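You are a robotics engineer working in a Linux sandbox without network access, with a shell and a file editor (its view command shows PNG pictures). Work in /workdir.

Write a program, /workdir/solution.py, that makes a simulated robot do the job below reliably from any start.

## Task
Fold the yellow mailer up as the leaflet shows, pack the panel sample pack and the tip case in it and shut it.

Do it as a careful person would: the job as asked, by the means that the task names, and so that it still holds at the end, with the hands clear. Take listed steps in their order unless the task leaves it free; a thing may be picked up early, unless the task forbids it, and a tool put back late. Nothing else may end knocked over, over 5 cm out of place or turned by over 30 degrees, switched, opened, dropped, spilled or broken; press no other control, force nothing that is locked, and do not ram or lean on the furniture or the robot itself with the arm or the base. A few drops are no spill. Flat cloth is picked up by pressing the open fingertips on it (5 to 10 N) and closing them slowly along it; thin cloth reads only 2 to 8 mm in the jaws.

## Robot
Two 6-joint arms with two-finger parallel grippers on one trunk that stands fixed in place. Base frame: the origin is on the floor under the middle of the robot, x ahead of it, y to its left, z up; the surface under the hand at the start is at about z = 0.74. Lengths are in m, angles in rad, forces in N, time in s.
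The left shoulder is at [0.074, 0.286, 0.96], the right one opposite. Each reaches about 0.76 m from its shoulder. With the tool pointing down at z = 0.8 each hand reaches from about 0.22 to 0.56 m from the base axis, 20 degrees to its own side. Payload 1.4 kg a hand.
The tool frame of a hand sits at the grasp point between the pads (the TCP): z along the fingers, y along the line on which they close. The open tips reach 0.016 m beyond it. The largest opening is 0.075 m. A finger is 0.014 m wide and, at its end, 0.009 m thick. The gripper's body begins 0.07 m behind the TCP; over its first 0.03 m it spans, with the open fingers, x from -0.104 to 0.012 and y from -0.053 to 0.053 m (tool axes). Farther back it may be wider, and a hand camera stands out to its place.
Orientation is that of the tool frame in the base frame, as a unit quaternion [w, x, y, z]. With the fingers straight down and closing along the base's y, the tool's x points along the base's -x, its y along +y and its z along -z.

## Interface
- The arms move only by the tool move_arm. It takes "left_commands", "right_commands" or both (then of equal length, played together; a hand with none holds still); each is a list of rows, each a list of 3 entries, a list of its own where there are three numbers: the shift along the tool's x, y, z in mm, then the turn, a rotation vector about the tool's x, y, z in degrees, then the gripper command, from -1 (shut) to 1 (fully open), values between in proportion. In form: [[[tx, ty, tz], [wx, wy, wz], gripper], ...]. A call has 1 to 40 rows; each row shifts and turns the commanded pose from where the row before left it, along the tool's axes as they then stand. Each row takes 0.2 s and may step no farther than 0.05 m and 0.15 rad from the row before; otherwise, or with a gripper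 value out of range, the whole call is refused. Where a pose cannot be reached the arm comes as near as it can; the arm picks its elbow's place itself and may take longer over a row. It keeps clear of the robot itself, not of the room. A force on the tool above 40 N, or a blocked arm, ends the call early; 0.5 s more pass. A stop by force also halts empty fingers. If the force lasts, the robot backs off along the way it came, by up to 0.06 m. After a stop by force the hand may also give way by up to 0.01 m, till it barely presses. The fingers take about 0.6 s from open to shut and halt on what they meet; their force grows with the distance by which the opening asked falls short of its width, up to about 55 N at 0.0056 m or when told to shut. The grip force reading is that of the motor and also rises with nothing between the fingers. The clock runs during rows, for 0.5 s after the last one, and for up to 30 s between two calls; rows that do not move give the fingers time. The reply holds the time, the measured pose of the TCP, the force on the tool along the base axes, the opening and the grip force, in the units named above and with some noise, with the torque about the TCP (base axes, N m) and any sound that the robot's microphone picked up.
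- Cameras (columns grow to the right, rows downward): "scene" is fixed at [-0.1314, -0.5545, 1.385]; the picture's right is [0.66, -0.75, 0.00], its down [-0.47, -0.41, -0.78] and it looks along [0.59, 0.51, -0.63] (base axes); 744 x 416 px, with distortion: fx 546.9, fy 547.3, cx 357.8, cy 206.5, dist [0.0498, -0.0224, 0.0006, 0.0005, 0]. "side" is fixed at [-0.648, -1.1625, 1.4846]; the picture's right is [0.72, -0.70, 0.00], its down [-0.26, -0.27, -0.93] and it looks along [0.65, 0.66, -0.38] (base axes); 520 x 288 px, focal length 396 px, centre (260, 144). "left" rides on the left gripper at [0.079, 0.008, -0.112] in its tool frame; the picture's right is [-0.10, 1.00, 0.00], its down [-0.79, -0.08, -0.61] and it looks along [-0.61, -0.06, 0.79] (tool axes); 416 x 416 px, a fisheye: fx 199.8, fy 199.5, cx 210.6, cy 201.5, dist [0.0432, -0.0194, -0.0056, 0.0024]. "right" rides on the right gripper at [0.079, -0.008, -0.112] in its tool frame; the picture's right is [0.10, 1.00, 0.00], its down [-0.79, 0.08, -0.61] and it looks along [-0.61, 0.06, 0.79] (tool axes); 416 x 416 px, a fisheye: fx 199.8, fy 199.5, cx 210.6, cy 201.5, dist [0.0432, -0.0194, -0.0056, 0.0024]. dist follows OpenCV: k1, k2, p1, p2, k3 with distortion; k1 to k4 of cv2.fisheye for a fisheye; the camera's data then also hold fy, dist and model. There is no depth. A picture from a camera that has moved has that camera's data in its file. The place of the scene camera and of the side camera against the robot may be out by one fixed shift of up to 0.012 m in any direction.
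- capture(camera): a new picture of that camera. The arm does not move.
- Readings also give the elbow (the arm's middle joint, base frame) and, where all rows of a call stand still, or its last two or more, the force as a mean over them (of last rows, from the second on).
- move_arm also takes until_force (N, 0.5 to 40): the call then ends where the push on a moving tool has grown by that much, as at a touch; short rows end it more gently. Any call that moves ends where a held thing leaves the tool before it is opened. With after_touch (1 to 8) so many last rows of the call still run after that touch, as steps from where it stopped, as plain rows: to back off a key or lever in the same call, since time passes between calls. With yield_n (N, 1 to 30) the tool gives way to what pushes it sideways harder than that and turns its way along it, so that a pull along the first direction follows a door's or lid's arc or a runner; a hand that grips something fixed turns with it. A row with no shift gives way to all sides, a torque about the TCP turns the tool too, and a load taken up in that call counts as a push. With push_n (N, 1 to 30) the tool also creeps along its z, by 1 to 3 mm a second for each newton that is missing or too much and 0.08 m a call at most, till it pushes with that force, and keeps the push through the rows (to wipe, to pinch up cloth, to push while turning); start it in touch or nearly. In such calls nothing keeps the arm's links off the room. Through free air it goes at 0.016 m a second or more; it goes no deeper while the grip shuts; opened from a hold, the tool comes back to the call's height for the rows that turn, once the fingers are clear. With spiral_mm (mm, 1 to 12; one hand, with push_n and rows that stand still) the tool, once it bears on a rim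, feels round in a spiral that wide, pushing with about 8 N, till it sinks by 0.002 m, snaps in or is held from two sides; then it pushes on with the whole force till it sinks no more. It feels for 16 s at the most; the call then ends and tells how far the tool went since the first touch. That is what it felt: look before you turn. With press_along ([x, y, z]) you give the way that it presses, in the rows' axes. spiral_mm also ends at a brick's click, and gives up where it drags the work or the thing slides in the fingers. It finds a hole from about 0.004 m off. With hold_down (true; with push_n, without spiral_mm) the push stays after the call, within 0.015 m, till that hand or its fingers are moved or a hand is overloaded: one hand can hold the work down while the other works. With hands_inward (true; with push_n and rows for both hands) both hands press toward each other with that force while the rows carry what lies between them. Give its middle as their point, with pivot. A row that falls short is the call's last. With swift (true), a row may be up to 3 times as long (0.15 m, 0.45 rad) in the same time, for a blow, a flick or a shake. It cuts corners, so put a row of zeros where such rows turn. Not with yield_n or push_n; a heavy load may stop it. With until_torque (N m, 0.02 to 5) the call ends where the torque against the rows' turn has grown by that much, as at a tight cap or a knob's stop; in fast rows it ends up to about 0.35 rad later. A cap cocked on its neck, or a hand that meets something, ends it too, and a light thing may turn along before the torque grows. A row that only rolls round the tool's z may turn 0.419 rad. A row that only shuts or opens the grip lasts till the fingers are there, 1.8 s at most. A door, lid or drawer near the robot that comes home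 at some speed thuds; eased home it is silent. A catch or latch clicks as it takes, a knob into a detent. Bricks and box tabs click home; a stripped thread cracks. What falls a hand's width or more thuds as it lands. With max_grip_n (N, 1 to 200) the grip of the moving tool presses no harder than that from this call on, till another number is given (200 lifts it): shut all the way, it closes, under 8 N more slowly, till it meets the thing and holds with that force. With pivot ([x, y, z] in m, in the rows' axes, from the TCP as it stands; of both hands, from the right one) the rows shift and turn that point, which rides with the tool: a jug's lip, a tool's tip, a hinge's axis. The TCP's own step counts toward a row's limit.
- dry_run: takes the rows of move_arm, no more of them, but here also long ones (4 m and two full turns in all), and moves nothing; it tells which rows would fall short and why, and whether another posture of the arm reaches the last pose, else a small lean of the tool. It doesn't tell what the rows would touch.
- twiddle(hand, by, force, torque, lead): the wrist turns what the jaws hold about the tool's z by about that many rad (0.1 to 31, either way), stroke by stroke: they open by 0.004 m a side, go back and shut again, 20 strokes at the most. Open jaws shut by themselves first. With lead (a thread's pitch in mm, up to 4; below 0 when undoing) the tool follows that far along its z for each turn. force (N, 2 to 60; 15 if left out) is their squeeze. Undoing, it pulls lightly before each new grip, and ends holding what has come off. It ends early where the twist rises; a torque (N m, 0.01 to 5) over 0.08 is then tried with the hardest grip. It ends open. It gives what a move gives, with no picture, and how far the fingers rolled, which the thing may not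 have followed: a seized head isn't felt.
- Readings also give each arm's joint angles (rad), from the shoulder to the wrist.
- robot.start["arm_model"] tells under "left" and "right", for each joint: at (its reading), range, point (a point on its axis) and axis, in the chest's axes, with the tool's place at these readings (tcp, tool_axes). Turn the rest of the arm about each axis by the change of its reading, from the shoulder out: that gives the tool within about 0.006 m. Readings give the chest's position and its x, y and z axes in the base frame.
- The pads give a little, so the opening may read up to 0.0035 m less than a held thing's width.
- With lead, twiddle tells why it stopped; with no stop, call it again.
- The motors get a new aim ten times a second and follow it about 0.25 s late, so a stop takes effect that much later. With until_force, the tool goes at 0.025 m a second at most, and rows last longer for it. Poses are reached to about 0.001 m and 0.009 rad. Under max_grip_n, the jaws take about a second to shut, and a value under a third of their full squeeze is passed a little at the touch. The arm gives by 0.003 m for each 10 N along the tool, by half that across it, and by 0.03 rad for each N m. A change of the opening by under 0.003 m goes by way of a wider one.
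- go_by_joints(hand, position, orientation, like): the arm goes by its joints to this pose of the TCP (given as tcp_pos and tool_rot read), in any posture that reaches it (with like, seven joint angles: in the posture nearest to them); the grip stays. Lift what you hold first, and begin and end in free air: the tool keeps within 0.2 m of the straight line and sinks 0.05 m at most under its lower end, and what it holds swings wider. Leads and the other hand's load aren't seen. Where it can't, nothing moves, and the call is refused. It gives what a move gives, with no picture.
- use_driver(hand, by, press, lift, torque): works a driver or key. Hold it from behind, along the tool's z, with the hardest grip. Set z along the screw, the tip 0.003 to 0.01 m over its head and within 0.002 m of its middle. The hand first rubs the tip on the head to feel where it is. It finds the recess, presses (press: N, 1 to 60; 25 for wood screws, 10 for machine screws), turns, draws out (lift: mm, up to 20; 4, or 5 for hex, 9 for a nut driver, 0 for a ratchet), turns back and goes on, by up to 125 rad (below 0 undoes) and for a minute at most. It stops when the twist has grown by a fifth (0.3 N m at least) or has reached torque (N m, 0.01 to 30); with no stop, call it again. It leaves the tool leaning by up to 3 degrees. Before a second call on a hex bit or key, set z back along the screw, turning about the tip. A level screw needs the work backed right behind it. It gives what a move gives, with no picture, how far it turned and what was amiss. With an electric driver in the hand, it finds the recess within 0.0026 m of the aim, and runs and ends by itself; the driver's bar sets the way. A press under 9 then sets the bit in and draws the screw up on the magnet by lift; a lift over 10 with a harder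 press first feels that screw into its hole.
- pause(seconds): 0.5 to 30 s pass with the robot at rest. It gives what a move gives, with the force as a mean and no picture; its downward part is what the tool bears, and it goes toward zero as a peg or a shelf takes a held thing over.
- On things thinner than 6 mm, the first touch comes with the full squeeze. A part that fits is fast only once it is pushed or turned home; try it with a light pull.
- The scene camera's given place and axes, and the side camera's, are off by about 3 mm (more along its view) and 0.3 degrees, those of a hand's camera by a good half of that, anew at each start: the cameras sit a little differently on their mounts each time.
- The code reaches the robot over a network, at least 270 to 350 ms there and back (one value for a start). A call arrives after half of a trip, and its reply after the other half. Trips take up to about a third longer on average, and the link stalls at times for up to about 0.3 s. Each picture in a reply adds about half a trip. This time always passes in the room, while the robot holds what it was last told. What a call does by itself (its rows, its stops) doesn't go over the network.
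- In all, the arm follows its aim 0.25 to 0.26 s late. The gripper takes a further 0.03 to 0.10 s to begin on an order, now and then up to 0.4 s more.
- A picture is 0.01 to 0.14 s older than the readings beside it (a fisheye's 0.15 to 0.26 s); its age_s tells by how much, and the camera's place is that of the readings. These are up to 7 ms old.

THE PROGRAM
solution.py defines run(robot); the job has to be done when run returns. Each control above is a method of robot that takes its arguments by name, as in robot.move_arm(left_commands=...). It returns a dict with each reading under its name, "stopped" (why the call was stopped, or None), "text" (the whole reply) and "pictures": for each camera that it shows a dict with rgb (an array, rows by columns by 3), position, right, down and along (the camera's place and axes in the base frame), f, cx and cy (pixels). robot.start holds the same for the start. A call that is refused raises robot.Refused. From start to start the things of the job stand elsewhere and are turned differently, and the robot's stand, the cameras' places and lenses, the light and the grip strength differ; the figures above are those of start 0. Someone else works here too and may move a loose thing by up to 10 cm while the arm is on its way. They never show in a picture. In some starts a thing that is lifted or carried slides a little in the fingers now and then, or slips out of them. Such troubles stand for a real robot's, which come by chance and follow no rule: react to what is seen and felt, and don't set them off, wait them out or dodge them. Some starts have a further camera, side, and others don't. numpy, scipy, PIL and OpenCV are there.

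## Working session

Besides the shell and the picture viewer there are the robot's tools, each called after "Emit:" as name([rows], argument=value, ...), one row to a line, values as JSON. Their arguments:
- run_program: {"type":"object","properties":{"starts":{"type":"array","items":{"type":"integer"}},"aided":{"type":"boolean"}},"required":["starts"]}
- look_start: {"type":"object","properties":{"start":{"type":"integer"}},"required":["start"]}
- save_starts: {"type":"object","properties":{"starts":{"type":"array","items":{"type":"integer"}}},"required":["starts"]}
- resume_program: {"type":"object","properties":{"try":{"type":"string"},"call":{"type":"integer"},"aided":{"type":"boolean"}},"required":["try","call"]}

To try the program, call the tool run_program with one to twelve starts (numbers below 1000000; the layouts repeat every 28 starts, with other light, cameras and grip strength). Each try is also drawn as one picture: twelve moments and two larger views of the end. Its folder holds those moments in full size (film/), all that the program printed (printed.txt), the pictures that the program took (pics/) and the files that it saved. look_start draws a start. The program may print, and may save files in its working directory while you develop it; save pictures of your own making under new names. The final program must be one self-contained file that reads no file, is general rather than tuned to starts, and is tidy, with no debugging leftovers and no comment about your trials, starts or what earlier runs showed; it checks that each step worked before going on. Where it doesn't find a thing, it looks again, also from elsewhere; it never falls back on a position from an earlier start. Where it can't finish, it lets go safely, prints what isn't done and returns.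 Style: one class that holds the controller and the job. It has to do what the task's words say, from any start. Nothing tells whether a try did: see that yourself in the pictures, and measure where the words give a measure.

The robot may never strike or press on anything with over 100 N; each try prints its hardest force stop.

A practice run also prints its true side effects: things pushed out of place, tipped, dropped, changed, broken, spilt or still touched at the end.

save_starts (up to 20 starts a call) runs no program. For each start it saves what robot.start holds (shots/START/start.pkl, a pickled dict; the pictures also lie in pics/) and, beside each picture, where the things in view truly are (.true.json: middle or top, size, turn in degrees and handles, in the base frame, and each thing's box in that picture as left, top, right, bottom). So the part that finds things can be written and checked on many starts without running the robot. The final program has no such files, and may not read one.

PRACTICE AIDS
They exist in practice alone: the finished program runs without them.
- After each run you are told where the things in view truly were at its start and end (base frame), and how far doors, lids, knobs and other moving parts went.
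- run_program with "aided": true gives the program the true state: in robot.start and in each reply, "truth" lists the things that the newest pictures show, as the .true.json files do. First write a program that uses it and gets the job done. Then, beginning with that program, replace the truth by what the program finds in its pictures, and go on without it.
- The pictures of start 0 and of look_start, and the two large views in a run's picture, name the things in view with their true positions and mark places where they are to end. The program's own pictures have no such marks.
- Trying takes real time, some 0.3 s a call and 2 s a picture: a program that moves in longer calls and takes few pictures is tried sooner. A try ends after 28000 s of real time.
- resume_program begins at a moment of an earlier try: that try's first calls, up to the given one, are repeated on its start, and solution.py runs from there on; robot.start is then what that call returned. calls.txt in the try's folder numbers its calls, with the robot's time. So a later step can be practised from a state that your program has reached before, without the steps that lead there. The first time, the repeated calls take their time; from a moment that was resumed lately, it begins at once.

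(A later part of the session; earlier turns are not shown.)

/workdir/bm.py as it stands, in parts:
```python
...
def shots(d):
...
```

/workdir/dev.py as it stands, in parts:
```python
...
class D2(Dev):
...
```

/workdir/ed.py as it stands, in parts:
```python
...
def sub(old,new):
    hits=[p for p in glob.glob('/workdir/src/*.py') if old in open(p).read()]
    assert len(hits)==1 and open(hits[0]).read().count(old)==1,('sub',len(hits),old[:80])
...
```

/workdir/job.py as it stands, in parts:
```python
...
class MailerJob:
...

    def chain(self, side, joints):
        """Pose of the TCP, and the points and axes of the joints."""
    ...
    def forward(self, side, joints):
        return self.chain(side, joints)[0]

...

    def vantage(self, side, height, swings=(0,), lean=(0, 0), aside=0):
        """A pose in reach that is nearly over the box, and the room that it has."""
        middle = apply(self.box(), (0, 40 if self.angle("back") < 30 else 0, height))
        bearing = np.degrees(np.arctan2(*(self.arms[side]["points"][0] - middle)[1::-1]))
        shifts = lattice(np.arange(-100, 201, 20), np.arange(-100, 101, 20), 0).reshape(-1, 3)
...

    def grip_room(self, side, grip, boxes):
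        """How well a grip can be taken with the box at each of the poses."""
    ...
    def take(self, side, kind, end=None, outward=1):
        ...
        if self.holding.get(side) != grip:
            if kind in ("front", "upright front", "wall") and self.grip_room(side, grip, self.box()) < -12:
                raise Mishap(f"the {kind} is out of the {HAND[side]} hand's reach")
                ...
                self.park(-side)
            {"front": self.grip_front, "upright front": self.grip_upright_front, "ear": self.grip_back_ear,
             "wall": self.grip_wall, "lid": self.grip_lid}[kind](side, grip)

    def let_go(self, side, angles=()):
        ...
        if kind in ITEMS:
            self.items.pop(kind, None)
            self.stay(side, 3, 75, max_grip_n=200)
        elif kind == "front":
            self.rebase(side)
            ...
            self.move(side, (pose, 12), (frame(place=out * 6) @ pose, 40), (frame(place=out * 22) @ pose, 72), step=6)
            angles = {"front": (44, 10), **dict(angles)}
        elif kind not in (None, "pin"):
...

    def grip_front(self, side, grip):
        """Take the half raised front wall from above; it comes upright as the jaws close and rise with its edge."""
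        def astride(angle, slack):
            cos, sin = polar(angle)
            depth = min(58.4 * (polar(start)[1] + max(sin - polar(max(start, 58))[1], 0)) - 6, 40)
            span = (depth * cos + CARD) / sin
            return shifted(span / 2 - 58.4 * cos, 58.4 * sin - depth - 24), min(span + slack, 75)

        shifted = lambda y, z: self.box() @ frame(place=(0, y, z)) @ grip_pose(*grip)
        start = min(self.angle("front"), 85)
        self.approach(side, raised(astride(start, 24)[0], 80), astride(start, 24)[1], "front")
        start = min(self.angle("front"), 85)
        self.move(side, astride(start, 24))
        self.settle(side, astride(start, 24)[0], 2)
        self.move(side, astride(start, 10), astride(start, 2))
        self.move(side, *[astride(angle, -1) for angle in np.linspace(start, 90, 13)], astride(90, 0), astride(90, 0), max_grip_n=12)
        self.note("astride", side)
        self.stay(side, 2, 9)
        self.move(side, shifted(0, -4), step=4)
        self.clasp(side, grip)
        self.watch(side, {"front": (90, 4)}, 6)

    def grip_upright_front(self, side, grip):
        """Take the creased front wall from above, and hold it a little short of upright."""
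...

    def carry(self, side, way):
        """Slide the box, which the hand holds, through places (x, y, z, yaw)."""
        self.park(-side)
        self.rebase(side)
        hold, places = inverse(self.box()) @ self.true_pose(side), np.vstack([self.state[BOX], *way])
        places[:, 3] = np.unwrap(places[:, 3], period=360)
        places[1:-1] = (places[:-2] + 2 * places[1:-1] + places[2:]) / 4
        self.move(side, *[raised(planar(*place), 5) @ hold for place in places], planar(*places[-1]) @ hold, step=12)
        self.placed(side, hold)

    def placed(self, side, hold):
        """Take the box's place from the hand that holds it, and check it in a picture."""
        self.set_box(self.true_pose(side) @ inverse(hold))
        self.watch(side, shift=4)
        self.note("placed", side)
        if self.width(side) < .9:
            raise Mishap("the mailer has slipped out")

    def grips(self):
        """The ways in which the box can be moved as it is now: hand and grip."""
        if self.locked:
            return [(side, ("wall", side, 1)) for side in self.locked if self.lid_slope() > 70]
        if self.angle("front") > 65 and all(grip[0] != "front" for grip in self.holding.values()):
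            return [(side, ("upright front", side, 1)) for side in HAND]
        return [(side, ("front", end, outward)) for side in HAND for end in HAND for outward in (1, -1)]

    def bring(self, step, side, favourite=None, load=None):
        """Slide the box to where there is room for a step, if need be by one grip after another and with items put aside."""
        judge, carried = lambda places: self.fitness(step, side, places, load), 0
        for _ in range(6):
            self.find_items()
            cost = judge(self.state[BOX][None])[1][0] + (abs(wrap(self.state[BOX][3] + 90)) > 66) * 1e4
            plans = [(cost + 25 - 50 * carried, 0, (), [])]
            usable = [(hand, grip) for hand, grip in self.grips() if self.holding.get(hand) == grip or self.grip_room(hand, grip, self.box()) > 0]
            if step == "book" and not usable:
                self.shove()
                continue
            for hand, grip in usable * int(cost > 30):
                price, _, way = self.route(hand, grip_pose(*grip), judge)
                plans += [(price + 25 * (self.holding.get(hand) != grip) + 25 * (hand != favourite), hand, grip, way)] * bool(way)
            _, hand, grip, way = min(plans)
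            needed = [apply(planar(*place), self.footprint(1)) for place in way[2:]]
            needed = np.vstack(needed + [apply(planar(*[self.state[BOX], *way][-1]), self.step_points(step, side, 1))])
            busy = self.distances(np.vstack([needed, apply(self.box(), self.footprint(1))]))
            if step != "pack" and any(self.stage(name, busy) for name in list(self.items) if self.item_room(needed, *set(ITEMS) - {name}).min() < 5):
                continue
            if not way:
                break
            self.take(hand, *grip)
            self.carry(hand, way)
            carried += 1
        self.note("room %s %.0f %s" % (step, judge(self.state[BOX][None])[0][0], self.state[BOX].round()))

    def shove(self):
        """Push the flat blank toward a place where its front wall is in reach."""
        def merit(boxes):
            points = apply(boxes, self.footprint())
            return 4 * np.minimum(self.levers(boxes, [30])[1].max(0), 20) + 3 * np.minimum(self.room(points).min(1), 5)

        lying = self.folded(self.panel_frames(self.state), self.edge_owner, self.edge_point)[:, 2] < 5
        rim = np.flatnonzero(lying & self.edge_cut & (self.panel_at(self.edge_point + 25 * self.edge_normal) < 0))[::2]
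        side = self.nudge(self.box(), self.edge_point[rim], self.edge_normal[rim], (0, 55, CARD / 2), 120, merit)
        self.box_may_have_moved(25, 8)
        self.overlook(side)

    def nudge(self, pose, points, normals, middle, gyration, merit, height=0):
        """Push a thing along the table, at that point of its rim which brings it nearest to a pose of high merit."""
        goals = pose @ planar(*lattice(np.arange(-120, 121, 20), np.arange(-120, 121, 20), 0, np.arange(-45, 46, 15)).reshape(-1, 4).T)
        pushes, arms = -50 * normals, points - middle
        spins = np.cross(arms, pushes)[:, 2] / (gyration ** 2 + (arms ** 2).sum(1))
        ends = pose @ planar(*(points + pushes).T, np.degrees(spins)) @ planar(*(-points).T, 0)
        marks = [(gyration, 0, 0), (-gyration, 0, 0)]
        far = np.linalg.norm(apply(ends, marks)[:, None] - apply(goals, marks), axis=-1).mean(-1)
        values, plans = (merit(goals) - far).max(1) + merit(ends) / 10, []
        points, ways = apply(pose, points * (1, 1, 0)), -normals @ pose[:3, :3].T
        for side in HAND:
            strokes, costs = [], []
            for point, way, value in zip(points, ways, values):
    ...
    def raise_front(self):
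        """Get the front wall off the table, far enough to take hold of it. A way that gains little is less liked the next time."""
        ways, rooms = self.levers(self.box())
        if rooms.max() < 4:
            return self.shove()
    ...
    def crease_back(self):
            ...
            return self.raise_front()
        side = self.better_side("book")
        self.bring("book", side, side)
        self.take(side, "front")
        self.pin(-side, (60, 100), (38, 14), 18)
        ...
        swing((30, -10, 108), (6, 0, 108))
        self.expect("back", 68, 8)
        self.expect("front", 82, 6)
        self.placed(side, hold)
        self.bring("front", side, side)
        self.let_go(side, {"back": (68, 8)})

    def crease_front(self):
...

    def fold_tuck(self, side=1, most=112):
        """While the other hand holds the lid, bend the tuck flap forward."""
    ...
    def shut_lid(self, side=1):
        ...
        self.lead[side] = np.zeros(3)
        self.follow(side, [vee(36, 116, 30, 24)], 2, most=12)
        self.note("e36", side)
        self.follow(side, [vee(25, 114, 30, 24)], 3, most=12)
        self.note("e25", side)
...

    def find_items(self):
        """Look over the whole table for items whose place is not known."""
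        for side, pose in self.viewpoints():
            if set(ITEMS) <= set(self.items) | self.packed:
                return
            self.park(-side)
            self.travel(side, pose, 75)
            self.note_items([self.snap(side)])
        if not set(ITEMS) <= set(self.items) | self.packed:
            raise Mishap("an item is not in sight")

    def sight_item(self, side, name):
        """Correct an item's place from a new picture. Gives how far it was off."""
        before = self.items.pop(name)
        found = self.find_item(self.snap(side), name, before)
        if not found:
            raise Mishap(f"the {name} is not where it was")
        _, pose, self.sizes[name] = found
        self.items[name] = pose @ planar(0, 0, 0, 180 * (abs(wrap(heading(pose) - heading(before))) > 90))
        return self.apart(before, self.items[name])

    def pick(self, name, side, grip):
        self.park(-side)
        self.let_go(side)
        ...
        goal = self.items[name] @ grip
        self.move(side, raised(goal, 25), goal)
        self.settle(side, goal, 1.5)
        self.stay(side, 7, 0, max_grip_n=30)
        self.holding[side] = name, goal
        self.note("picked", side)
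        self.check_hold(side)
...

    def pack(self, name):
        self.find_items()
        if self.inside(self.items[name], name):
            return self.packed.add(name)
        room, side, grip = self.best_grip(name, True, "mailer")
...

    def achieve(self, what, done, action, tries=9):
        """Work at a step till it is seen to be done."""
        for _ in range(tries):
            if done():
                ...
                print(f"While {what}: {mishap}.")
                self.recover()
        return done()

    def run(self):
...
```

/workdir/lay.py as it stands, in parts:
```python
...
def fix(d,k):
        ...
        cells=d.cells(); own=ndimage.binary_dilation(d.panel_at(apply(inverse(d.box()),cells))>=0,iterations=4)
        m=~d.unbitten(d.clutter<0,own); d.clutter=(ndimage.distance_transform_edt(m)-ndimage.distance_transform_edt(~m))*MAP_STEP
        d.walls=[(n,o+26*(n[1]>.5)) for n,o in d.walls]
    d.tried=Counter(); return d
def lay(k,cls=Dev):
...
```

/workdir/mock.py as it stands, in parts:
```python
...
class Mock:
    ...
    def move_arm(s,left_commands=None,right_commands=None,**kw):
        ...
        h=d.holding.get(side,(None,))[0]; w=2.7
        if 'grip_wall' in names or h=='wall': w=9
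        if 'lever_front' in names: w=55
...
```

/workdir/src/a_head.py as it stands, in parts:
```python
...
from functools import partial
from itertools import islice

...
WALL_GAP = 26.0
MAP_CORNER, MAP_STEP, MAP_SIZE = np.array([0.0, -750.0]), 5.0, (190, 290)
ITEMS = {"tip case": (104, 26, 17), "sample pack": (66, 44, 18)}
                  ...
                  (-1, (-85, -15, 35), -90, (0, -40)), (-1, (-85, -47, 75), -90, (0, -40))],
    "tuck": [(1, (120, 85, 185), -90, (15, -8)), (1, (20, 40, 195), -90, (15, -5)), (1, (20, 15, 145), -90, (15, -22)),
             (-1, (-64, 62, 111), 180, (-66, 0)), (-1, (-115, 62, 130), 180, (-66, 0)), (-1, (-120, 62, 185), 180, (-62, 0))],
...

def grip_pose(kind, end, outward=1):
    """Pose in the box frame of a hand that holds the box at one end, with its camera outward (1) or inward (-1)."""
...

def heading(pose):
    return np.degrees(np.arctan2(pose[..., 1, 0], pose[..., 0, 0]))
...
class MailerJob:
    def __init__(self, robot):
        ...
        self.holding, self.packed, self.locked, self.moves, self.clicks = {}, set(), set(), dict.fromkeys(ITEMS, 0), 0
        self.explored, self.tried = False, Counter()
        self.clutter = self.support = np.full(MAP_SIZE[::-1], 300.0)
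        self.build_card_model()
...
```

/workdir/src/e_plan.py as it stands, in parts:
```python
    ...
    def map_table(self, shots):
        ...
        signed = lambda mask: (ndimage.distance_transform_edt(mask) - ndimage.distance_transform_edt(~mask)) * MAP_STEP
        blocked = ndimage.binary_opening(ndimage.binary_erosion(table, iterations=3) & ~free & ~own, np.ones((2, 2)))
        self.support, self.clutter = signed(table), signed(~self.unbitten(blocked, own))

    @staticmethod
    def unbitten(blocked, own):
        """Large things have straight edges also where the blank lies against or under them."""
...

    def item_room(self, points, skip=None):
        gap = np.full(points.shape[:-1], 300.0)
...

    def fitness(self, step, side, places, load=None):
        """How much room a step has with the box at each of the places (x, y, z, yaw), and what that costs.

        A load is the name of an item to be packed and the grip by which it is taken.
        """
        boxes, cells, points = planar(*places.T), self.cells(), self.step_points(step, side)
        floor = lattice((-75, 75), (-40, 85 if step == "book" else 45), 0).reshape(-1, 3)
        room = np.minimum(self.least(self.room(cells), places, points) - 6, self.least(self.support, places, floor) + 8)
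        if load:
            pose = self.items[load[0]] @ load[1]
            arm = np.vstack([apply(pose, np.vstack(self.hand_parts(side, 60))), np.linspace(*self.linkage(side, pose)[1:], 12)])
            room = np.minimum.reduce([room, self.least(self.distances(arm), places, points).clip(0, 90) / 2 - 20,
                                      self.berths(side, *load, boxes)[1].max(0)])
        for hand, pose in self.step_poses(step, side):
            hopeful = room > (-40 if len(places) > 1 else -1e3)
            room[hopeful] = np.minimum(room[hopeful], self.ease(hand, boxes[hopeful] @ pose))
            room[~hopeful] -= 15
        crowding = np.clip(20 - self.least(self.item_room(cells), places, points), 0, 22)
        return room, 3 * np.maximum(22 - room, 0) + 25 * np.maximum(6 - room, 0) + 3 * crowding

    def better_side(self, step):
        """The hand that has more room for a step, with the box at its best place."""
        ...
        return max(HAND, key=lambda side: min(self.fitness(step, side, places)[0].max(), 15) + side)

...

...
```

View /workdir/v/m.png

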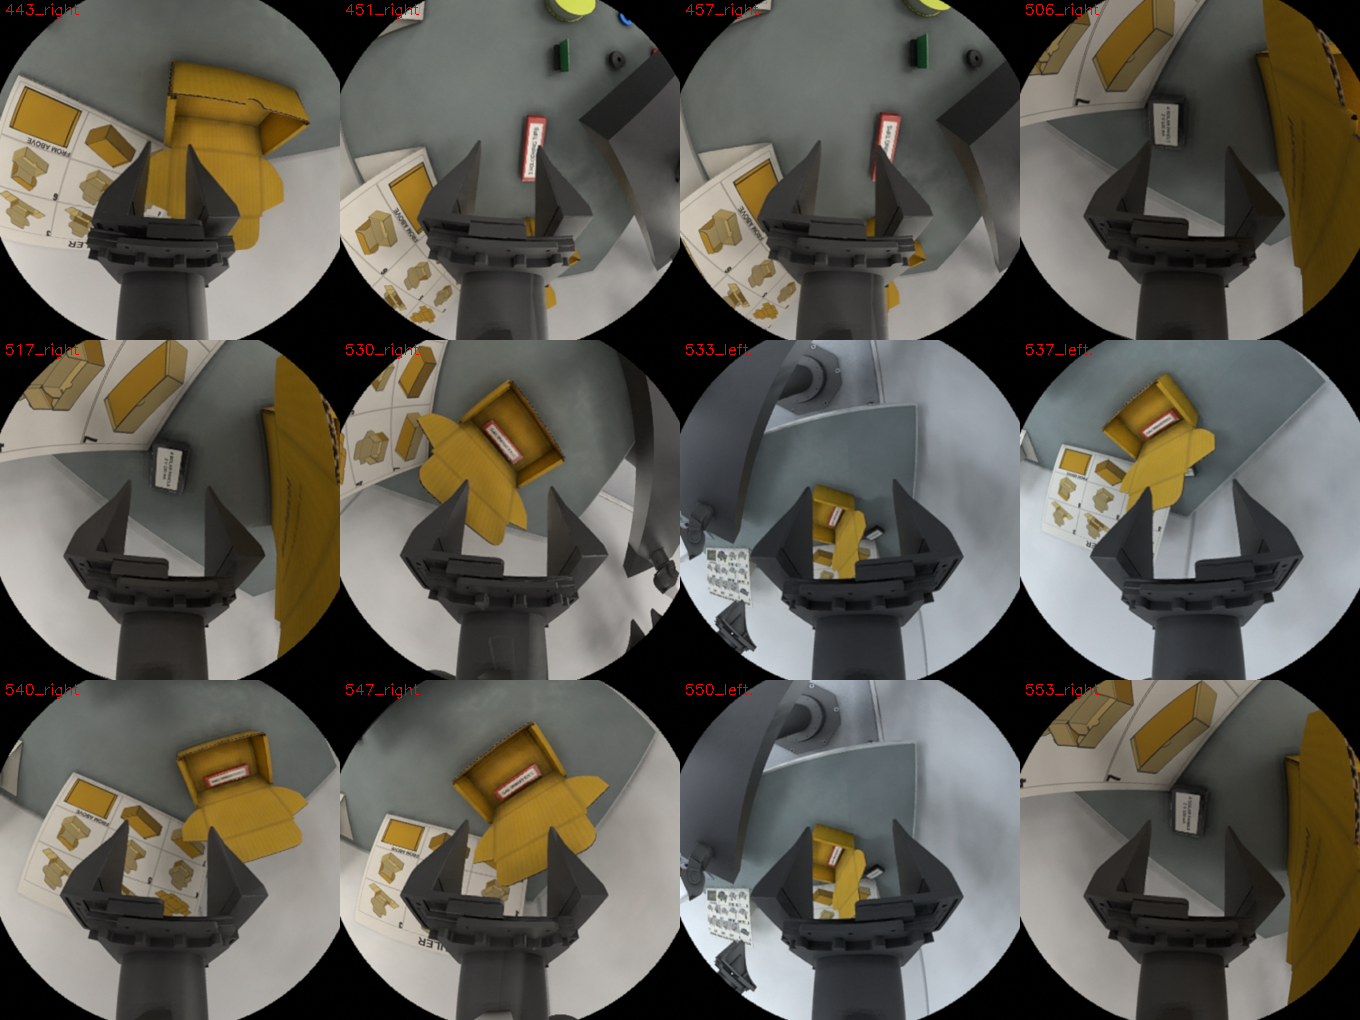

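```bash
cd /workdir && sed -n 436,452p runs/089_start8/calls.txt | tr '\n' ';'; python3 mont.py 089_start8 438 445 447 451; python3 - <<'E'
from bm import *
for x in shots('089_start8'):
    if 436<x['n']<458:
        t=x['things']['tip case']; r=x['reading']; builtins.print(x['n'],x['side'],np.round(np.array(t['centre'])*1000),t['yaw'],{k:v[:2,3] for k,v in x['items'].items() if k[0]=='t'},x['by'][-3:],r['right_tcp_pos'],r['right_ft_force'],r['right_joint angles'])
E
```

```text
436 964.0 s move_arm;437 964.4 s capture;438 966.3 s move_arm;439 966.6 s capture;440 972.6 s move_arm;441 974.3 s move_arm;442 976.3 s move_arm;443 976.7 s capture;444 979.8 s move_arm;445 982.7 s move_arm;446 983.0 s capture;447 985.9 s move_arm;448 987.0 s move_arm;449 988.3 s move_arm;450 990.6 s move_arm;451 990.9 s capture;452 994.5 s move_arm;439 -1 [ 235. -480.  748.] -140.0 {'tip case': array([ 229.8, -481.9])} ['watch', 'look', 'look'] [0.3774, -0.3042, 0.7957] [-4.9, -1.4, 12.2] [-0.045, 0.176, 0.0, 2.578, -0.229, 1.487, -0.082]
443 1 [ 235. -480.  748.] -140.0 {'tip case': array([ 229.8, -481.9])} ['watch', 'look', 'look'] [0.3508, -0.3053, 0.8667] [1.3, 0.4, -2.8] [-0.056, -0.18, 0.0, 2.543, 0.161, 1.485, -0.089]
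446 1 [ 235. -480.  748.] -140.0 {} ['pack', 'pick', 'sight_item'] [0.2342, -0.4802, 0.8328] [1.0, -0.9, 0.2] [-0.588, 0.14, 0.0, 2.32, 0.679, 1.637, -1.271]
451 1 [ 236. -421.  748.] -137.0 {'tip case': array([ 230.5, -484.1])} ['watch', 'look', 'look'] [0.2339, -0.4795, 0.8451] [0.1, -0.3, -2.5] [-0.569, 0.133, 0.0, 2.271, 0.771, 1.662, -1.265]
454 1 [ 236. -421.  748.] -137.0 {'tip case': array([ 230.5, -484.1])} ['achieve', 'recover', 'overlook'] [0.3723, -0.2228, 0.9741] [-2.8, -0.8, -1.3] [0.136, 0.271, 0.0, 1.539, 1.285, 1.532, 0.686]
457 1 [ 236. -421.  748.] -137.0 {} ['pack', 'pick', 'sight_item'] [0.2451, -0.4878, 0.8366] [0.0, 0.9, 1.3] [-0.588, 0.157, 0.0, 2.279, 0.686, 1.635, -1.286]
```

View /workdir/v/m.png

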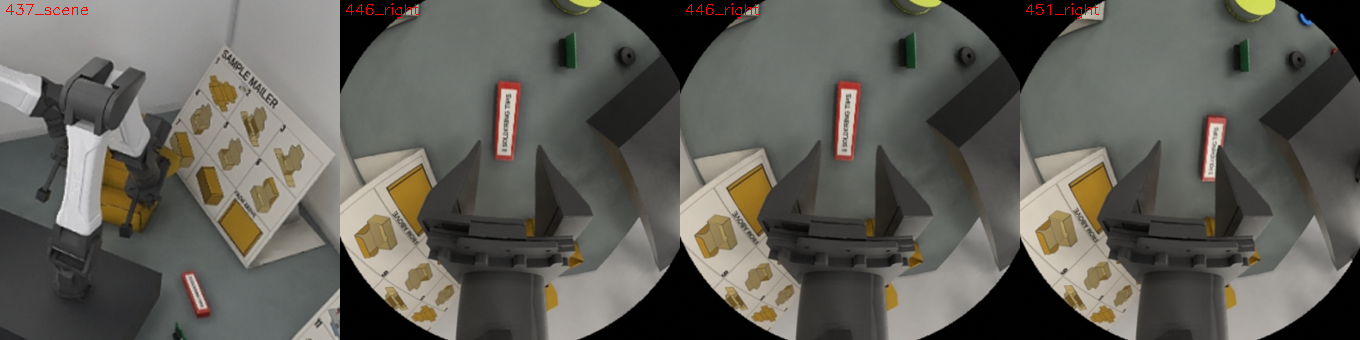

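```bash
cd /workdir && cat > e_.py <<'E'
from ed import *
sub("""MAP_CORNER, MAP_STEP""","""# The robot's beam overhangs the table up to this x, too low for an upright wall to pass under it.
BEAM = 172.0
MAP_CORNER, MAP_STEP""")
s=open('/workdir/src/a_head.py').read()
i=s.index('def grip_pose('); j=s.index('def heading(')
s=s[:i]+'''def leaning(angle):
    """A turn about the front wall's crease, outward."""
    crease = frame(place=(0, -54, CARD / 2))
    return crease @ frame(turn((np.radians(angle), 0, 0))) @ inverse(crease)


'''+s[j:]
open('/workdir/src/a_head.py','w').write(s)
sub("""        self.explored, self.tried = False, Counter()
""","""        self.explored, self.tried, self.setbacks, self.last_seen = False, Counter(), [], {}
""")
sub("""        blocked = ndimage.binary_opening(ndimage.binary_erosion(table, iterations=3) & ~free & ~own, np.ones((2, 2)))
""","""        shaded = (cells[..., 0] < BEAM + 63) & (np.abs(cells[..., 1]) < 460)
        blocked = ndimage.binary_opening(ndimage.binary_erosion(table, iterations=3) & ~free & ~own & ~shaded, np.ones((2, 2)))
""")
sub("""    def item_room(self, points, skip=None):""","""    def beam_room(self, places, points=((-112, -54), (112, -54))):
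        \"\"\"How far points of the box, by default the ends of its upright front wall, stay from the robot's beam.\"\"\"
        return self.least(self.cells()[..., 0] - BEAM, places, np.array(points))

    def item_room(self, points, skip=None):""")
fn('fitness','''
    def fitness(self, step, side, places, load=None):
        """How much room a step has with the box at each of the places (x, y, z, yaw), and what that costs.

        A load is the name of an item to be packed and the grip by which it is taken.
        """
        boxes, cells, points = planar(*places.T), self.cells(), self.step_points(step, side)
        floor = lattice((-75, 75), (-40, 85 if step == "book" else 45), 0).reshape(-1, 3)
        room = np.minimum.reduce([self.least(self.room(cells), places, points) - 6, self.least(self.support, places, floor) + 8,
                                  self.beam_room(places, points) + 12])
        if load:
            pose = self.items[load[0]] @ load[1]
            arm = np.vstack([apply(pose, np.vstack(self.hand_parts(side, 60))), np.linspace(*self.linkage(side, pose)[1:], 12)])
            room = np.minimum.reduce([room, self.least(self.distances(arm), places, points).clip(0, 90) / 2 - 20,
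                                      self.berths(side, *load, boxes)[1].max(0)])
        if step in ("pack", "tuck"):
            room = np.minimum(room, np.max([self.grip_room(hand, ("wall", hand, 1), boxes) for hand in HAND], 0) - 12)
        for hand, pose in self.step_poses(step, side):
            hopeful = room > (-40 if len(places) > 1 else -1e3)
            room[hopeful] = np.minimum(room[hopeful], self.ease(hand, boxes[hopeful] @ pose))
            room[~hopeful] -= 15
        crowding = np.clip(20 - self.least(self.item_room(cells), places, points), 0, 22)
        setbacks = sum(np.hypot(np.linalg.norm(places[:, :2] - place[:2], axis=1), 2 * wrap(places[:, 3] - place[3])) < 25
                       for place in self.setbacks[1:])
        return room, 3 * np.maximum(22 - room, 0) + 25 * np.maximum(6 - room, 0) + 3 * crowding + 45 * setbacks
''')
fn('route','''
    def route(self, side, grip, judge):
        """The cheapest way to slide the box by a grip to a place for which `judge` gives a low cost: its cost and its places."""
        def tolls(places):
            ease = self.ease(side, planar(*places.T) @ hold)
            toll = 2 + np.maximum(8 - ease, 0) - self.least(-hazard, places, points)
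            for clearance in (partial(self.least, room, points=points), partial(self.beam_room, points=tall)):
                toll += 30 * np.maximum(min(clearance(start[None])[0], 3 + 8 * self.tried["blocked"]) - 2 - clearance(places), 0)
            return toll + 1e4 * (ease < lowest)

        def ends(places):
            return judge(places) + 25 * np.maximum(-self.ease(side, raised(planar(*places.T) @ hold @ frame(place=(0, 0, -55)), 25)), 0)

        start, hold, cells, points = self.state[BOX], self.grip_poses(*grip)[-1], self.cells(), self.footprint()
        tall = np.vstack([points[points[:, 2] > 48], lattice((-112, 112), -54 * (grip[0] == "front"), 0).reshape(-1, 3) * (grip[0] != "low front")])
        room, lowest = self.room(cells), min(2, self.ease(side, self.box() @ hold) - .1)
        hazard = 1.5 * np.maximum(14 - room, 0) + .3 * np.maximum(12 - self.item_room(cells), 0) + .1 * np.maximum(120 - cells[..., 0], 0)
        axes = [np.arange(start[0] % 15 + 210, 520, 15), np.arange(start[1] % 20 - 440, 240, 20), start[3] % 10 + np.arange(-270, 90, 10)]
        places = lattice(axes[0], axes[1], start[2], axes[2])[:, :, 0]
        node = np.unravel_index(np.linalg.norm(np.concatenate([places[..., :2] - start[:2], wrap(places[..., 3:] - start[3])], -1), axis=-1).argmin(), places.shape[:3])
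        open_ = self.ease(side, planar(*np.moveaxis(places, -1, 0)) @ hold) >= lowest
        open_[node] = True
        toll, end = np.full((2, *open_.shape), np.inf)
        toll[open_], end[open_] = tolls(places[open_]), ends(places[open_])
        total = end
        for _ in range(50):
            total = np.minimum(end, ndimage.minimum_filter(total + toll, 3, mode=("nearest", "nearest", "wrap")))
        way, cost = [], total[node]
        while total[node] < end[node] and len(way) < 50:
            around = (node + lattice(*[(0, -1, 1)] * 3).reshape(-1, 3)) % open_.shape
            around = around[np.abs(around - node)[:, :2].max(1) < 2]
            node = tuple(around[(total + toll)[tuple(around.T)].argmin()])
            way.append(places[node])
        nearby = places[node] + lattice(np.arange(-12, 13, 4), np.arange(-15, 16, 5), 0, np.arange(-6, 7, 3)).reshape(-1, 4)
        gains = end[node] + toll[node] * bool(way) - ends(nearby) - tolls(nearby)
        return (cost - gains.max(), way[:-1] + [nearby[gains.argmax()]]) if gains.max() > 0 else (cost, way)
''')
fn('grip_room','''
    def grip_poses(self, kind, end, outward=1):
        """Poses in the box frame by which a hand comes to hold one end of the box, with its camera outward (1) or inward (-1)."""
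        if kind == "wall":
            y, lean = (-15, 40) if self.angle("tuck") > 30 else (-8, 33)
            return [tool((85 * end, y, z), -90, (0, -lean)) for z in (85, 35)]
        if kind == "upright front":
            start, last = (tool((38 * end, -54 - 24 / np.tan(np.radians(angle)), 24), 90 - 90 * end, (27 * end, angle - 90))
                           for angle in (np.clip(self.angle("front"), 70, 90), 84))
            return [start @ frame(place=(0, 0, -75)), start, last]
        upright = tool(((56 - 6 * outward) * end, -54, 20), 90 - 90 * end * outward)
        return [frame(place=(0, -27, z)) @ upright for z in (68, -12)] + [leaning(LOW * (kind == "low front")) @ upright]

    def grip_room(self, side, grip, boxes):
        """How well a grip can be taken with the box at each of the poses."""
        return np.min([self.ease(side, boxes @ pose) for pose in self.grip_poses(*grip)], 0)
''')
sub("""BEAM = 172.0
""","""BEAM = 172.0
# How far the front wall is held outward to get it from under the beam.
LOW = 40.0
""")
sub("""            if kind in ("front", "upright front", "wall") and self.grip_room""","""            if kind not in ("ear", "lid") and self.grip_room""")
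sub("""            {"front": self.grip_front, "upright front": self.grip_upright_front, "ear": self.grip_back_ear,
             "wall": self.grip_wall, "lid": self.grip_lid}[kind](side, grip)""","""            {"front": self.grip_front, "low front": self.grip_front, "upright front": self.grip_astride, "wall": self.grip_astride,
             "ear": self.grip_back_ear, "lid": self.grip_lid}[kind](side, grip)""")
sub("""angles = {"front": (44, 10), **dict(angles)}""","""angles = {"front": (48, 11), **dict(angles)}""")
fn('grip_front','''
    def grip_front(self, side, grip):
        """Take the half raised front wall from above; it comes into line with the jaws as they close and rise with its edge."""
        def astride(angle, slack):
            cos, sin = polar(angle)
            depth = min(58.4 * (polar(start)[1] + max(sin - polar(max(start, 58))[1], 0)) - 6, 40)
            span = (depth * cos + CARD) / sin
            shift = leaning(lean * (angle - start) / (90 - start)) @ frame(place=(0, span / 2 - 58.4 * cos, 58.4 * sin - depth - 20))
            return self.box() @ shift @ self.grip_poses("front", *grip[1:])[-1], min(span + slack, 75)

        start, lean = min(self.angle("front"), 85), LOW * (grip[0] == "low front")
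        self.approach(side, raised(astride(start, 24)[0], 80), astride(start, 24)[1], "front")
        start = min(self.angle("front"), 85)
        self.move(side, astride(start, 24))
        self.settle(side, astride(start, 24)[0], 2)
        self.move(side, astride(start, 10), astride(start, 2))
        self.move(side, *[astride(angle, -1) for angle in np.linspace(start, 90, 13)], astride(90, 0), astride(90, 0), max_grip_n=12)
        self.note("astride", side)
        self.stay(side, 2, 9)
        self.move(side, self.box() @ self.grip_poses(*grip)[-1], step=4)
        self.clasp(side, grip)
        self.watch(side, {"front": (90 - lean, 4)}, 6)
''')
fn('grip_upright_front','''
    def grip_astride(self, side, grip):
        """Take a finished side wall, or the creased front wall, from above."""
        self.approach(side, self.box() @ self.grip_poses(*grip)[0], 36)
        goals = [self.box() @ pose for pose in self.grip_poses(*grip)]
        self.move(side, *goals)
        self.settle(side, goals[-1], 1.2)
        if grip[0] == "wall":
            return self.clasp(side, grip, 4, 14)
        self.clasp(side, grip)
        self.watch(side, {"front": (84, 3)})
''')
fn('grip_wall','@@')
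sub('\n\n@@','')
fn('carry','''
    def carry(self, side, way):
        """Slide the box, which the hand holds, through places (x, y, z, yaw). If it catches, it forces the jaws open."""
        self.park(-side)
        self.rebase(side)
        hold, places, width = inverse(self.box()) @ self.true_pose(side), np.vstack([self.state[BOX], *way]), self.width(side)
        places[:, 3] = np.unwrap(places[:, 3], period=360)
        places[1:-1] = (places[:-2] + 2 * places[1:-1] + places[2:]) / 4
        goals = [raised(planar(*place), 4) @ hold for place in places] + [planar(*places[-1]) @ hold]
        for first in range(0, len(goals), 3):
            self.move(side, *goals[first:first + 3], step=12)
            if self.width(side) > width + 3:
                self.tried["blocked"] += 1
                self.move(side, *goals[first:first + 2][::-1], planar(*places[max(first - 1, 0)]) @ hold, step=12)
                self.placed(side, hold)
                raise Mishap("the mailer has caught on something")
        self.placed(side, hold)
''')
sub("""    def placed(self, side, hold):""","""    def placed(self, side, hold, angles=()):""")
sub("""        self.watch(side, shift=4)
""","""        self.watch(side, angles, 4)
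""")
fn('grips','''
    def grips(self):
        """The ways in which the box can be moved as it is now: hand and grip."""
        held = [grip[0] for grip in self.holding.values()]
        if self.locked:
            return [(side, ("wall", side, 1)) for side in self.locked if self.lid_slope() > 70]
        if self.angle("front") > 65 and "front" not in held:
            return [(side, ("upright front", side, 1)) for side in HAND]
        kind = "front" if "front" in held or self.beam_room(self.state[BOX][None])[0] > -2 else "low front"
        return [(side, (kind, end, outward)) for side in HAND for end in HAND for outward in (1, -1)]
''')
fn('bring','''
    def bring(self, step, side, favourite=None, load=None):
        """Slide the box to where there is room for a step, if need be by one grip after another and with items put aside."""
        def judge(places):
            away = np.abs(wrap(places[:, 3] + 90))
            costs = 3000 + 10 * away
            if (away < 66).any():
                costs[away < 66] = self.fitness(step, side, places[away < 66], load)[1]
            return costs

        def uncovered(hand, grip, places):
            ease = self.ease(hand, planar(*places.T) @ self.grip_poses("front", *grip[1:])[-1])
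            return 40 * np.maximum(12 - self.beam_room(places), 0) + 40 * np.maximum(6 - ease, 0)

        carried = 0
        for _ in range(9):
            if self.tried["search"] < 3:
                self.tried["search"] += not self.find_items()
            cost = judge(self.state[BOX][None])[0]
            plans = [(cost + 25 - 50 * carried, 0, (), [])]
            usable = [(hand, grip) for hand, grip in self.grips() if self.holding.get(hand) == grip or self.grip_room(hand, grip, self.box()) > 0]
            for hand, grip in usable * int(cost > 30):
                price, way = self.route(hand, grip, partial(uncovered, hand, grip) if grip[0] == "low front" else judge)
                plans += [(price + 25 * (self.holding.get(hand) != grip) + 25 * (hand != favourite), hand, grip, way)] * bool(way)
            price, hand, grip, way = min(plans)
            if cost > 330 and self.grips() and (not usable or usable[0][1][0] == "low front" and price > 400):
                self.shove()
                continue
            needed = [apply(planar(*place), self.footprint(1)) for place in way[2:]]
            needed = np.vstack(needed + [apply(planar(*[self.state[BOX], *way][-1]), self.step_points(step, side, 1))])
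            busy = self.distances(np.vstack([needed, apply(self.box(), self.footprint(1))]))
            awkward = [name for name in self.items if self.item_room(needed, *set(ITEMS) - {name}).min() < 5
                       or step == "book" and not self.moves[name] and self.best_grip(name, True, "mailer")[0] < 3 < self.best_grip(name, False)[0]]
            if step != "pack" and any(self.stage(name, busy) for name in awkward):
                continue
            if not way:
                break
            self.take(hand, *grip)
            self.carry(hand, way)
            if grip[0] == "low front":
                self.holding[hand] = "front", *grip[1:]
                self.turn_front(hand, 90)
            else:
                carried += 1
        self.note("room %s %.0f %s" % (step, self.fitness(step, side, self.state[BOX][None], load)[0][0], self.state[BOX].round()))

    def turn_front(self, side, *angles):
        """Turn the front wall, which the hand holds, through some angles."""
        self.rebase(side)
        flat = leaning(self.angle("front")) @ inverse(self.box()) @ self.true_pose(side)
        stops = np.r_[self.angle("front"), angles]
        self.move(side, *[self.box() @ leaning(-angle) @ flat for angle in np.linspace(stops[:-1], stops[1:], 7).T.ravel()], step=4)
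        self.watch(side, {"front": (angles[-1], 4)}, 5)
''')
fn('shove','''
    def shove(self):
        """Push the box toward a place where its front wall can be raised, or where it can be taken hold of."""
        def merit(boxes):
            places = np.c_[boxes[:, :3, 3], heading(boxes)]
            if self.angle("front") < 31:
                reach = self.levers(boxes, [30])[1].max(0)
            else:
                grips = [(hand, (grip[0].replace("low ", ""), *grip[1:])) for hand, grip in self.grips()]
                reach = np.minimum(np.max([self.grip_room(*grip, boxes) for grip in grips], 0), self.beam_room(places) + 10)
            return 4 * np.minimum(reach, 20) + 3 * np.minimum(self.least(self.room(self.cells()), places, self.footprint()), 5)

        for side in HAND:
            self.let_go(side)
        if self.locked:
            lying = self.folded(self.panel_frames(self.state), self.edge_owner, self.edge_point + 20 * self.edge_normal)[:, 2] < 5
            rim, middle, gyration, height = lying & (self.edge_owner == 0) & ~self.edge_cut, 10, 60, 15
        else:
            lying = self.folded(self.panel_frames(self.state), self.edge_owner, self.edge_point)[:, 2] < 5
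            rim, middle, gyration, height = lying & self.edge_cut & (self.panel_at(self.edge_point + 25 * self.edge_normal) < 0), 55, 120, 0
        side = self.nudge(self.box(), self.edge_point[rim][::2], self.edge_normal[rim][::2], (0, middle, CARD / 2), gyration, merit, height)
        self.box_may_have_moved(25, 8)
        self.overlook(side)
''')
sub("""            lying = self.folded(self.panel_frames(self.state), self.edge_owner, self.edge_point + 20 * self.edge_normal)[:, 2] < 5
            rim, middle, gyration, height = lying & (self.edge_owner == 0) & ~self.edge_cut, 10, 60, 15
""","""            rim, middle, gyration, height = (self.edge_owner == 0) & ~self.edge_cut & (self.edge_normal[:, 1] < -.5), 10, 60, 15
""")
# book: check before letting go, bend the front wall in
sub("""        self.expect("back", 68, 8)
        self.expect("front", 82, 6)
        self.placed(side, hold)
        self.bring("front", side, side)
        self.let_go(side, {"back": (68, 8)})
""","""        self.placed(side, hold, {"back": (68, 8), "front": (82, 6)})
        if self.angle("back") > 45:
            self.bring("front", side, side)
            if self.holding.get(side, ("",))[0] == "front":
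                upright = self.grip_poses(*self.holding[side])[-1]
                leans = [lean for lean in range(0, 33, 4) if self.ease(side, self.box() @ leaning(-lean) @ upright) > 0]
                self.turn_front(side, *[90 + max(leans, default=0)] * 2, 88)
            self.let_go(side, {"back": (68, 8)})
""")
sub("""        side = self.better_side("book")
        self.bring("front", side)
""","""        if self.angle("front") < 32:
            return self.raise_front()
        side = self.better_side("book")
        self.bring("front", side)
""")
sub("""        ways, rooms = self.levers(self.box())
""","""        ways, rooms = self.levers(self.box(), (30, 45) if self.angle("back") < 30 else [30])
""")
fn('follow','''
    def follow(self, side, goal, tolerance, most, carrier=lambda: np.eye(4)):
        """Against a load, lead the soft arm to a goal, which may ride on something that gives way. Tells by how much it is missed."""
        pose, opening = goal if isinstance(goal, tuple) else (goal, self.opening[side])
        for _ in range(4):
            self.move(side, (frame(place=self.lead[side]) @ carrier() @ pose, opening), step=6)
            missing = apply(carrier() @ pose, (0, 0, TIP)) - apply(self.true_pose(side), (0, 0, TIP))
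            lead = self.lead[side] + missing * (1, 1, .6)
            self.lead[side] = lead * min(1, most / np.linalg.norm(lead))
            if np.linalg.norm(missing) < tolerance:
                break
        return np.linalg.norm(missing)
''')
sub("self.follow(side, [vee(36, 116, 30, 24)], 2, most=12)","self.follow(side, vee(36, 116, 30, 24), 2, 12)")
sub("self.follow(side, [vee(25, 114, 30, 24)], 3, most=12)","self.follow(side, vee(25, 114, 30, 24), 3, 12)")
fn('fold_tuck','''
    def fold_tuck(self, side=1):
        """While the other hand holds the lid, bend the tuck flap forward as far as the folded wing lets it go."""
        against = lambda angle, reach=256, gap=0: self.touching("tuck", {"tuck": angle}, (0, reach), -90,
                                                                (side * 15, np.interp(angle, (0, 60, 112), (-8, -5, -22))), gap)
        beside = lambda pose: frame(place=self.box()[:3, 0] * side * 120) @ pose
        self.bring("tuck", side)
        self.take(-side, "lid")
        self.let_go(side)
        self.approach(side, beside(against(0, 250, 10)), 0)
        self.move(side, beside(against(0, 250, 10)), against(0, 250, 10))
        self.lead[side], held = np.zeros(3), inverse(self.true_pose(-side))
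        given = lambda: self.true_pose(-side) @ held
        for angle, kept in ((22, 1), (42, 1), (60, .8), (78, .55), (95, .3), (112, .3)):
            self.lead[side][:2] *= kept
            missed = self.follow(side, against(angle), 4, 45, given)
            self.note("t%d miss%.0f lead%s" % (angle, missed, (self.box()[:3, :3].T @ self.lead[side]).round()), side)
            if missed > 14:
                break
        self.wait(3)
        lid = given() @ self.box() @ self.panel_frames(self.state)[INDEX["lid"]]
        _, ahead, inward = apply(inverse(lid) @ self.true_pose(side), [(x, y, TIP) for x in (-7, 7) for y in (-9, 9)]).T
        rest = .56 * min(np.degrees(np.arctan2(inward, ahead - 217.6)).max(), angle + 8) - 2
        self.note("reached %.0f" % ((rest + 2) / .56))
        self.move(side, *[against(back, 256, 3) for back in np.arange(angle - 20, rest, -20)], against(rest - 10, 256, 10), step=8)
        self.move(side, beside(against(rest - 10, 256, 10)))
        self.box_may_have_moved(6, 4)
        self.let_go(-side, {"tuck": (rest, 6)})
        self.watch(side, {"tuck": (rest, 7), "lid": (self.angle("lid"), 3)})
''')
sub("""(1, (120, 85, 185), -90, (15, -8)), (1, (20, 40, 195), -90, (15, -5)), (1, (20, 15, 145), -90, (15, -22)),""",
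    """(1, (120, 85, 197), -90, (15, -8)), (1, (0, 15, 200), -90, (15, -5)), (1, (0, 15, 145), -90, (15, -22)),""")
# items
fn('item_colours','''
    def item_colours(self, shot, name, light):
        """Pixels in the colour of an item's case, and how much each pixel looks like its white label (-1 to 1), in more or less light."""
        red, green, blue = (shot["rgb"] / self.table_colour[shot["side"]]).transpose(2, 0, 1)
        reddish = (red > 1.4 * green + .05) & (green - blue < .3 * (red - blue))
        case = reddish if name == "tip case" else (np.maximum(red, green) < .75 * light ** .7) & ~reddish
        return case & ~shot["hidden"], np.clip((blue / light - 1.15) / .35, -1, 1) * ~shot["hidden"]
''')
sub("""        case, white = self.item_colours(shot, name, near is not None and self.inside(near, name))
        fine = [cv2.resize(image.astype("f4"), None, fx=4, fy=4) for image in (2 * case - 1, white)]
""","")
s=open('/workdir/src/e_plan.py').read()
i=s.index('        labelled = ndimage.binary_dilation(case'); j=s.index('    @staticmethod\n    def viewpoints')
s=s[:i]+'''        cells, found = cells[self.mapped(self.clutter, cells) > -30], []
        for score, size, light in ([(by_label, (length, width, height), light) for light in (1, .72, .52)]
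                                   + [(by_outline, size, 1) for size in ((length, width, height), (length, height, width))]):
            if any(best > (.62 if score is by_label else .5) for best, _, _, how in found if how is by_label):
                break
            case, white = self.item_colours(shot, name, light)
            fine = [cv2.resize(image.astype("f4"), None, fx=4, fy=4) for image in (2 * case - 1, white)]
            if score is by_label:
                likely = ndimage.binary_dilation(case, iterations=30) & (cv2.blur(white, (3, 3)) > 0) & (cv2.blur(white, (61, 61)) < .6)
            else:
                likely = ndimage.binary_dilation(ndimage.binary_opening(case, np.ones((3, 3))), iterations=3)
            middles = cells[self.lookup(likely, self.project(shot, apply(inverse(camera), cells + UP * height)))]
            if len(middles):
                places = (np.c_[middles, 0 * middles[:, 0]][:, None] + lattice(0, 0, 0, np.arange(0, 180, 12)).reshape(-1, 4)).reshape(-1, 4)
                place, best = self.refine(partial(score, size), places, np.array([7.0, 7, 0, 12]))
                found.append((best, planar(*place), size, score))
        return max((sight[:3] for sight in found if sight[0] > .5), key=lambda sight: sight[0], default=None)

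'''+s[j:]
open('/workdir/src/e_plan.py','w').write(s)
sub("""    def vantage(self, side, height, swings=(0,), lean=(0, 0), aside=0):
        \"\"\"A pose in reach that is nearly over the box, and the room that it has.\"\"\"
        middle = apply(self.box(), (0, 40 if self.angle("back") < 30 else 0, height))
""","""    def vantage(self, side, height, swings=(0,), lean=(0, 0), aside=0, over=None):
        \"\"\"A pose in reach that is nearly over the box, or over a point of the table, and the room that it has.\"\"\"
        middle = (apply(self.box(), (0, 40 if self.angle("back") < 30 else 0, 0)) if over is None else over) + UP * height
""")
fn('find_items','''
    def find_items(self):
        """Look for items whose place is not known: where they were last, all over the table and round the box. Tells whether all are found."""
        def views(spots, height):
            for spot in spots:
                (_, pose), side = max(((self.vantage(side, height, (0, 45, -45), over=spot)[::-1], side) for side in HAND),
                                      key=lambda view: 4 * min(view[0][0], 10) - np.linalg.norm(view[0][1][:2, 3] - spot[:2]))
                yield side, pose

        missing = lambda: set(ITEMS) - set(self.items) - self.packed
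        places = chain(views([self.last_seen[name] for name in missing() & set(self.last_seen)], 170), self.viewpoints(),
                       views(apply(self.box(), [(0, 0, 0), (130, 200, 0), (-130, 200, 0), (250, 0, 0), (-250, 0, 0)]), 200))
        while missing():
            side, pose = next(places, (0, None))
            if not side:
                return False
            self.park(-side)
            self.let_go(side)
            if min(self.ease(side, pose), self.hand_room(side, pose, 75)) > -8:
                self.travel(side, pose, 75)
                self.note_items([self.snap(side)])
        return True
''')
sub("from itertools import islice","from itertools import chain, islice")
sub("""    def chain(self, side, joints):""","""    def skeleton(self, side, joints):""")
for p in glob.glob('/workdir/src/*.py'):
    s=open(p).read(); open(p,'w').write(s.replace('self.chain(','self.skeleton('))
sub("""        before = self.items.pop(name)
""","""        before = self.items.pop(name)
        self.last_seen[name] = before[:3, 3]
""")
sub("""        self.move(side, raised(goal, 25), goal)
""","""        self.move(side, raised(goal, 25), goal)
        if self.true_pose(side)[2, 3] > goal[2, 3] + 7.5:
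            del self.items[name]
            raise Mishap(f"the hand does not get down to the {name}")
""")
sub("""            self.items.pop(kind, None)
""","""            self.items.pop(kind, None)
            self.last_seen[kind] = np.r_[self.true_pose(side)[:2, 3], self.state[BOX][2]]
""")
sub("""    def pack(self, name):
        self.find_items()
""","""    def pack(self, name):
        if not self.find_items() and name not in self.items:
            raise Mishap(f"the {name} is not in sight")
""")
sub("""    def achieve(self, what, done, action, tries=9):
        \"\"\"Work at a step till it is seen to be done.\"\"\"
""","""    def achieve(self, what, done, action, tries=14):
        \"\"\"Work at a step till it is seen to be done. Places of the box where it has failed are less liked.\"\"\"
        self.setbacks = []
""")
sub("""                self.recover()
        return done()""","""                self.recover()
            self.setbacks.append(self.state[BOX].copy())
        return done()""")
E
python3 e_.py && python3 - <<'E'
s=open('lay.py').read()
s=s.replace("m=~d.unbitten(d.clutter<0,own)","m=~d.unbitten((d.clutter<0)&~((cells[...,0]<235)&(np.abs(cells[...,1])<460)),own)").replace("d.tried=Counter(); return d","d.tried=Counter(); d.setbacks=[]; d.last_seen={}; return d")
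open('lay.py','w').write(s)
s=open('mock.py').read()
s=s.replace("if 'grip_wall' in names or h=='wall': w=9","if h=='wall' or 'grip_astride' in names and d.locked: w=9")
open('mock.py','w').write(s)
E
grep -n "\.chain(" *.py | grep -v "^job" | head; W=700 ./tt.sh ffw 1 10 20 4 3 15 2 9
```

```text
design.py:16:    q,miss=J.posture(side,pose,.03); P=[apply(pose,cloud(p,7)) for p in J.hand_parts(side,op)]; pts=J.chain(side,q)[1]
e_.py:408:    s=open(p).read(); open(p,'w').write(s.replace('self.chain(','self.skeleton('))

L 1.rfw2 . nudge 1 box [134. 81.] -17 95c+ c+ .
L 10.rfw2 . nudge 1 box [126. 163.] -72 4 nudge 1 box [134. 81.] 4 95c+ c+ .
L 20.rfw2 . nudge 1 box [ 91. 207.] -183 -137c+ c+ c+ .
L 4.rfw2 rfw3 rfw4 rfw5 rfw6 rfw7 rfw8 rfw9 rfw10 rfw11 rfw12 [1 recover/let_go j3:-23@[61,-34,150]] short 1 59 let_go j3:-24.
L 3.rfw2 .c+ [1 crease_back/let_go plate:-10@[-72,-69,19]]c+ .
L 15.rfw2 .c+ [1 bring/let_go plate:-17@[-100,-60,37]]c+ short 1 9 swing j3:-9 short 1 14 swing j3:-11!! the right arm fell short. [1 recover/let_go j3:-12@[21,141,177]] short 1 108 let_go j3:-33fbw2 short 1 9 swing j3:-9 short 1 14 swing j3:-11!! the right arm fell short. short 1 108 let_go j3:-33fbw3 short 1 9 swing j3:-9 short 1 14 swing j3:-11!! the right arm fell short. short 1 108 let_go j3:-33fbw4 short 1 9 swing j3:-9 short 1 14 swing j3:-11!! the right arm fell short. short 1 108 let_go j3:-33fbw5 short 1 9 swing j3:-9 short 1 14 swing j3:-11!! the right arm fell short. short 1 108 let_go j3:-33fbw6 short 1 9 swing j3:-9 short 1 14 swing j3:-11!! the right arm fell short. short 1 10
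L 2. nudge 1 box [108. 134.] -63 -108rfw2 nudge 1 box [144. -55.] -108 -43rfw3 nudge 1 box [ 119. -105.] -43 95rfw4 rfw5 .c+ c+ .
L 9.rfw2 .c+ c+ .
```

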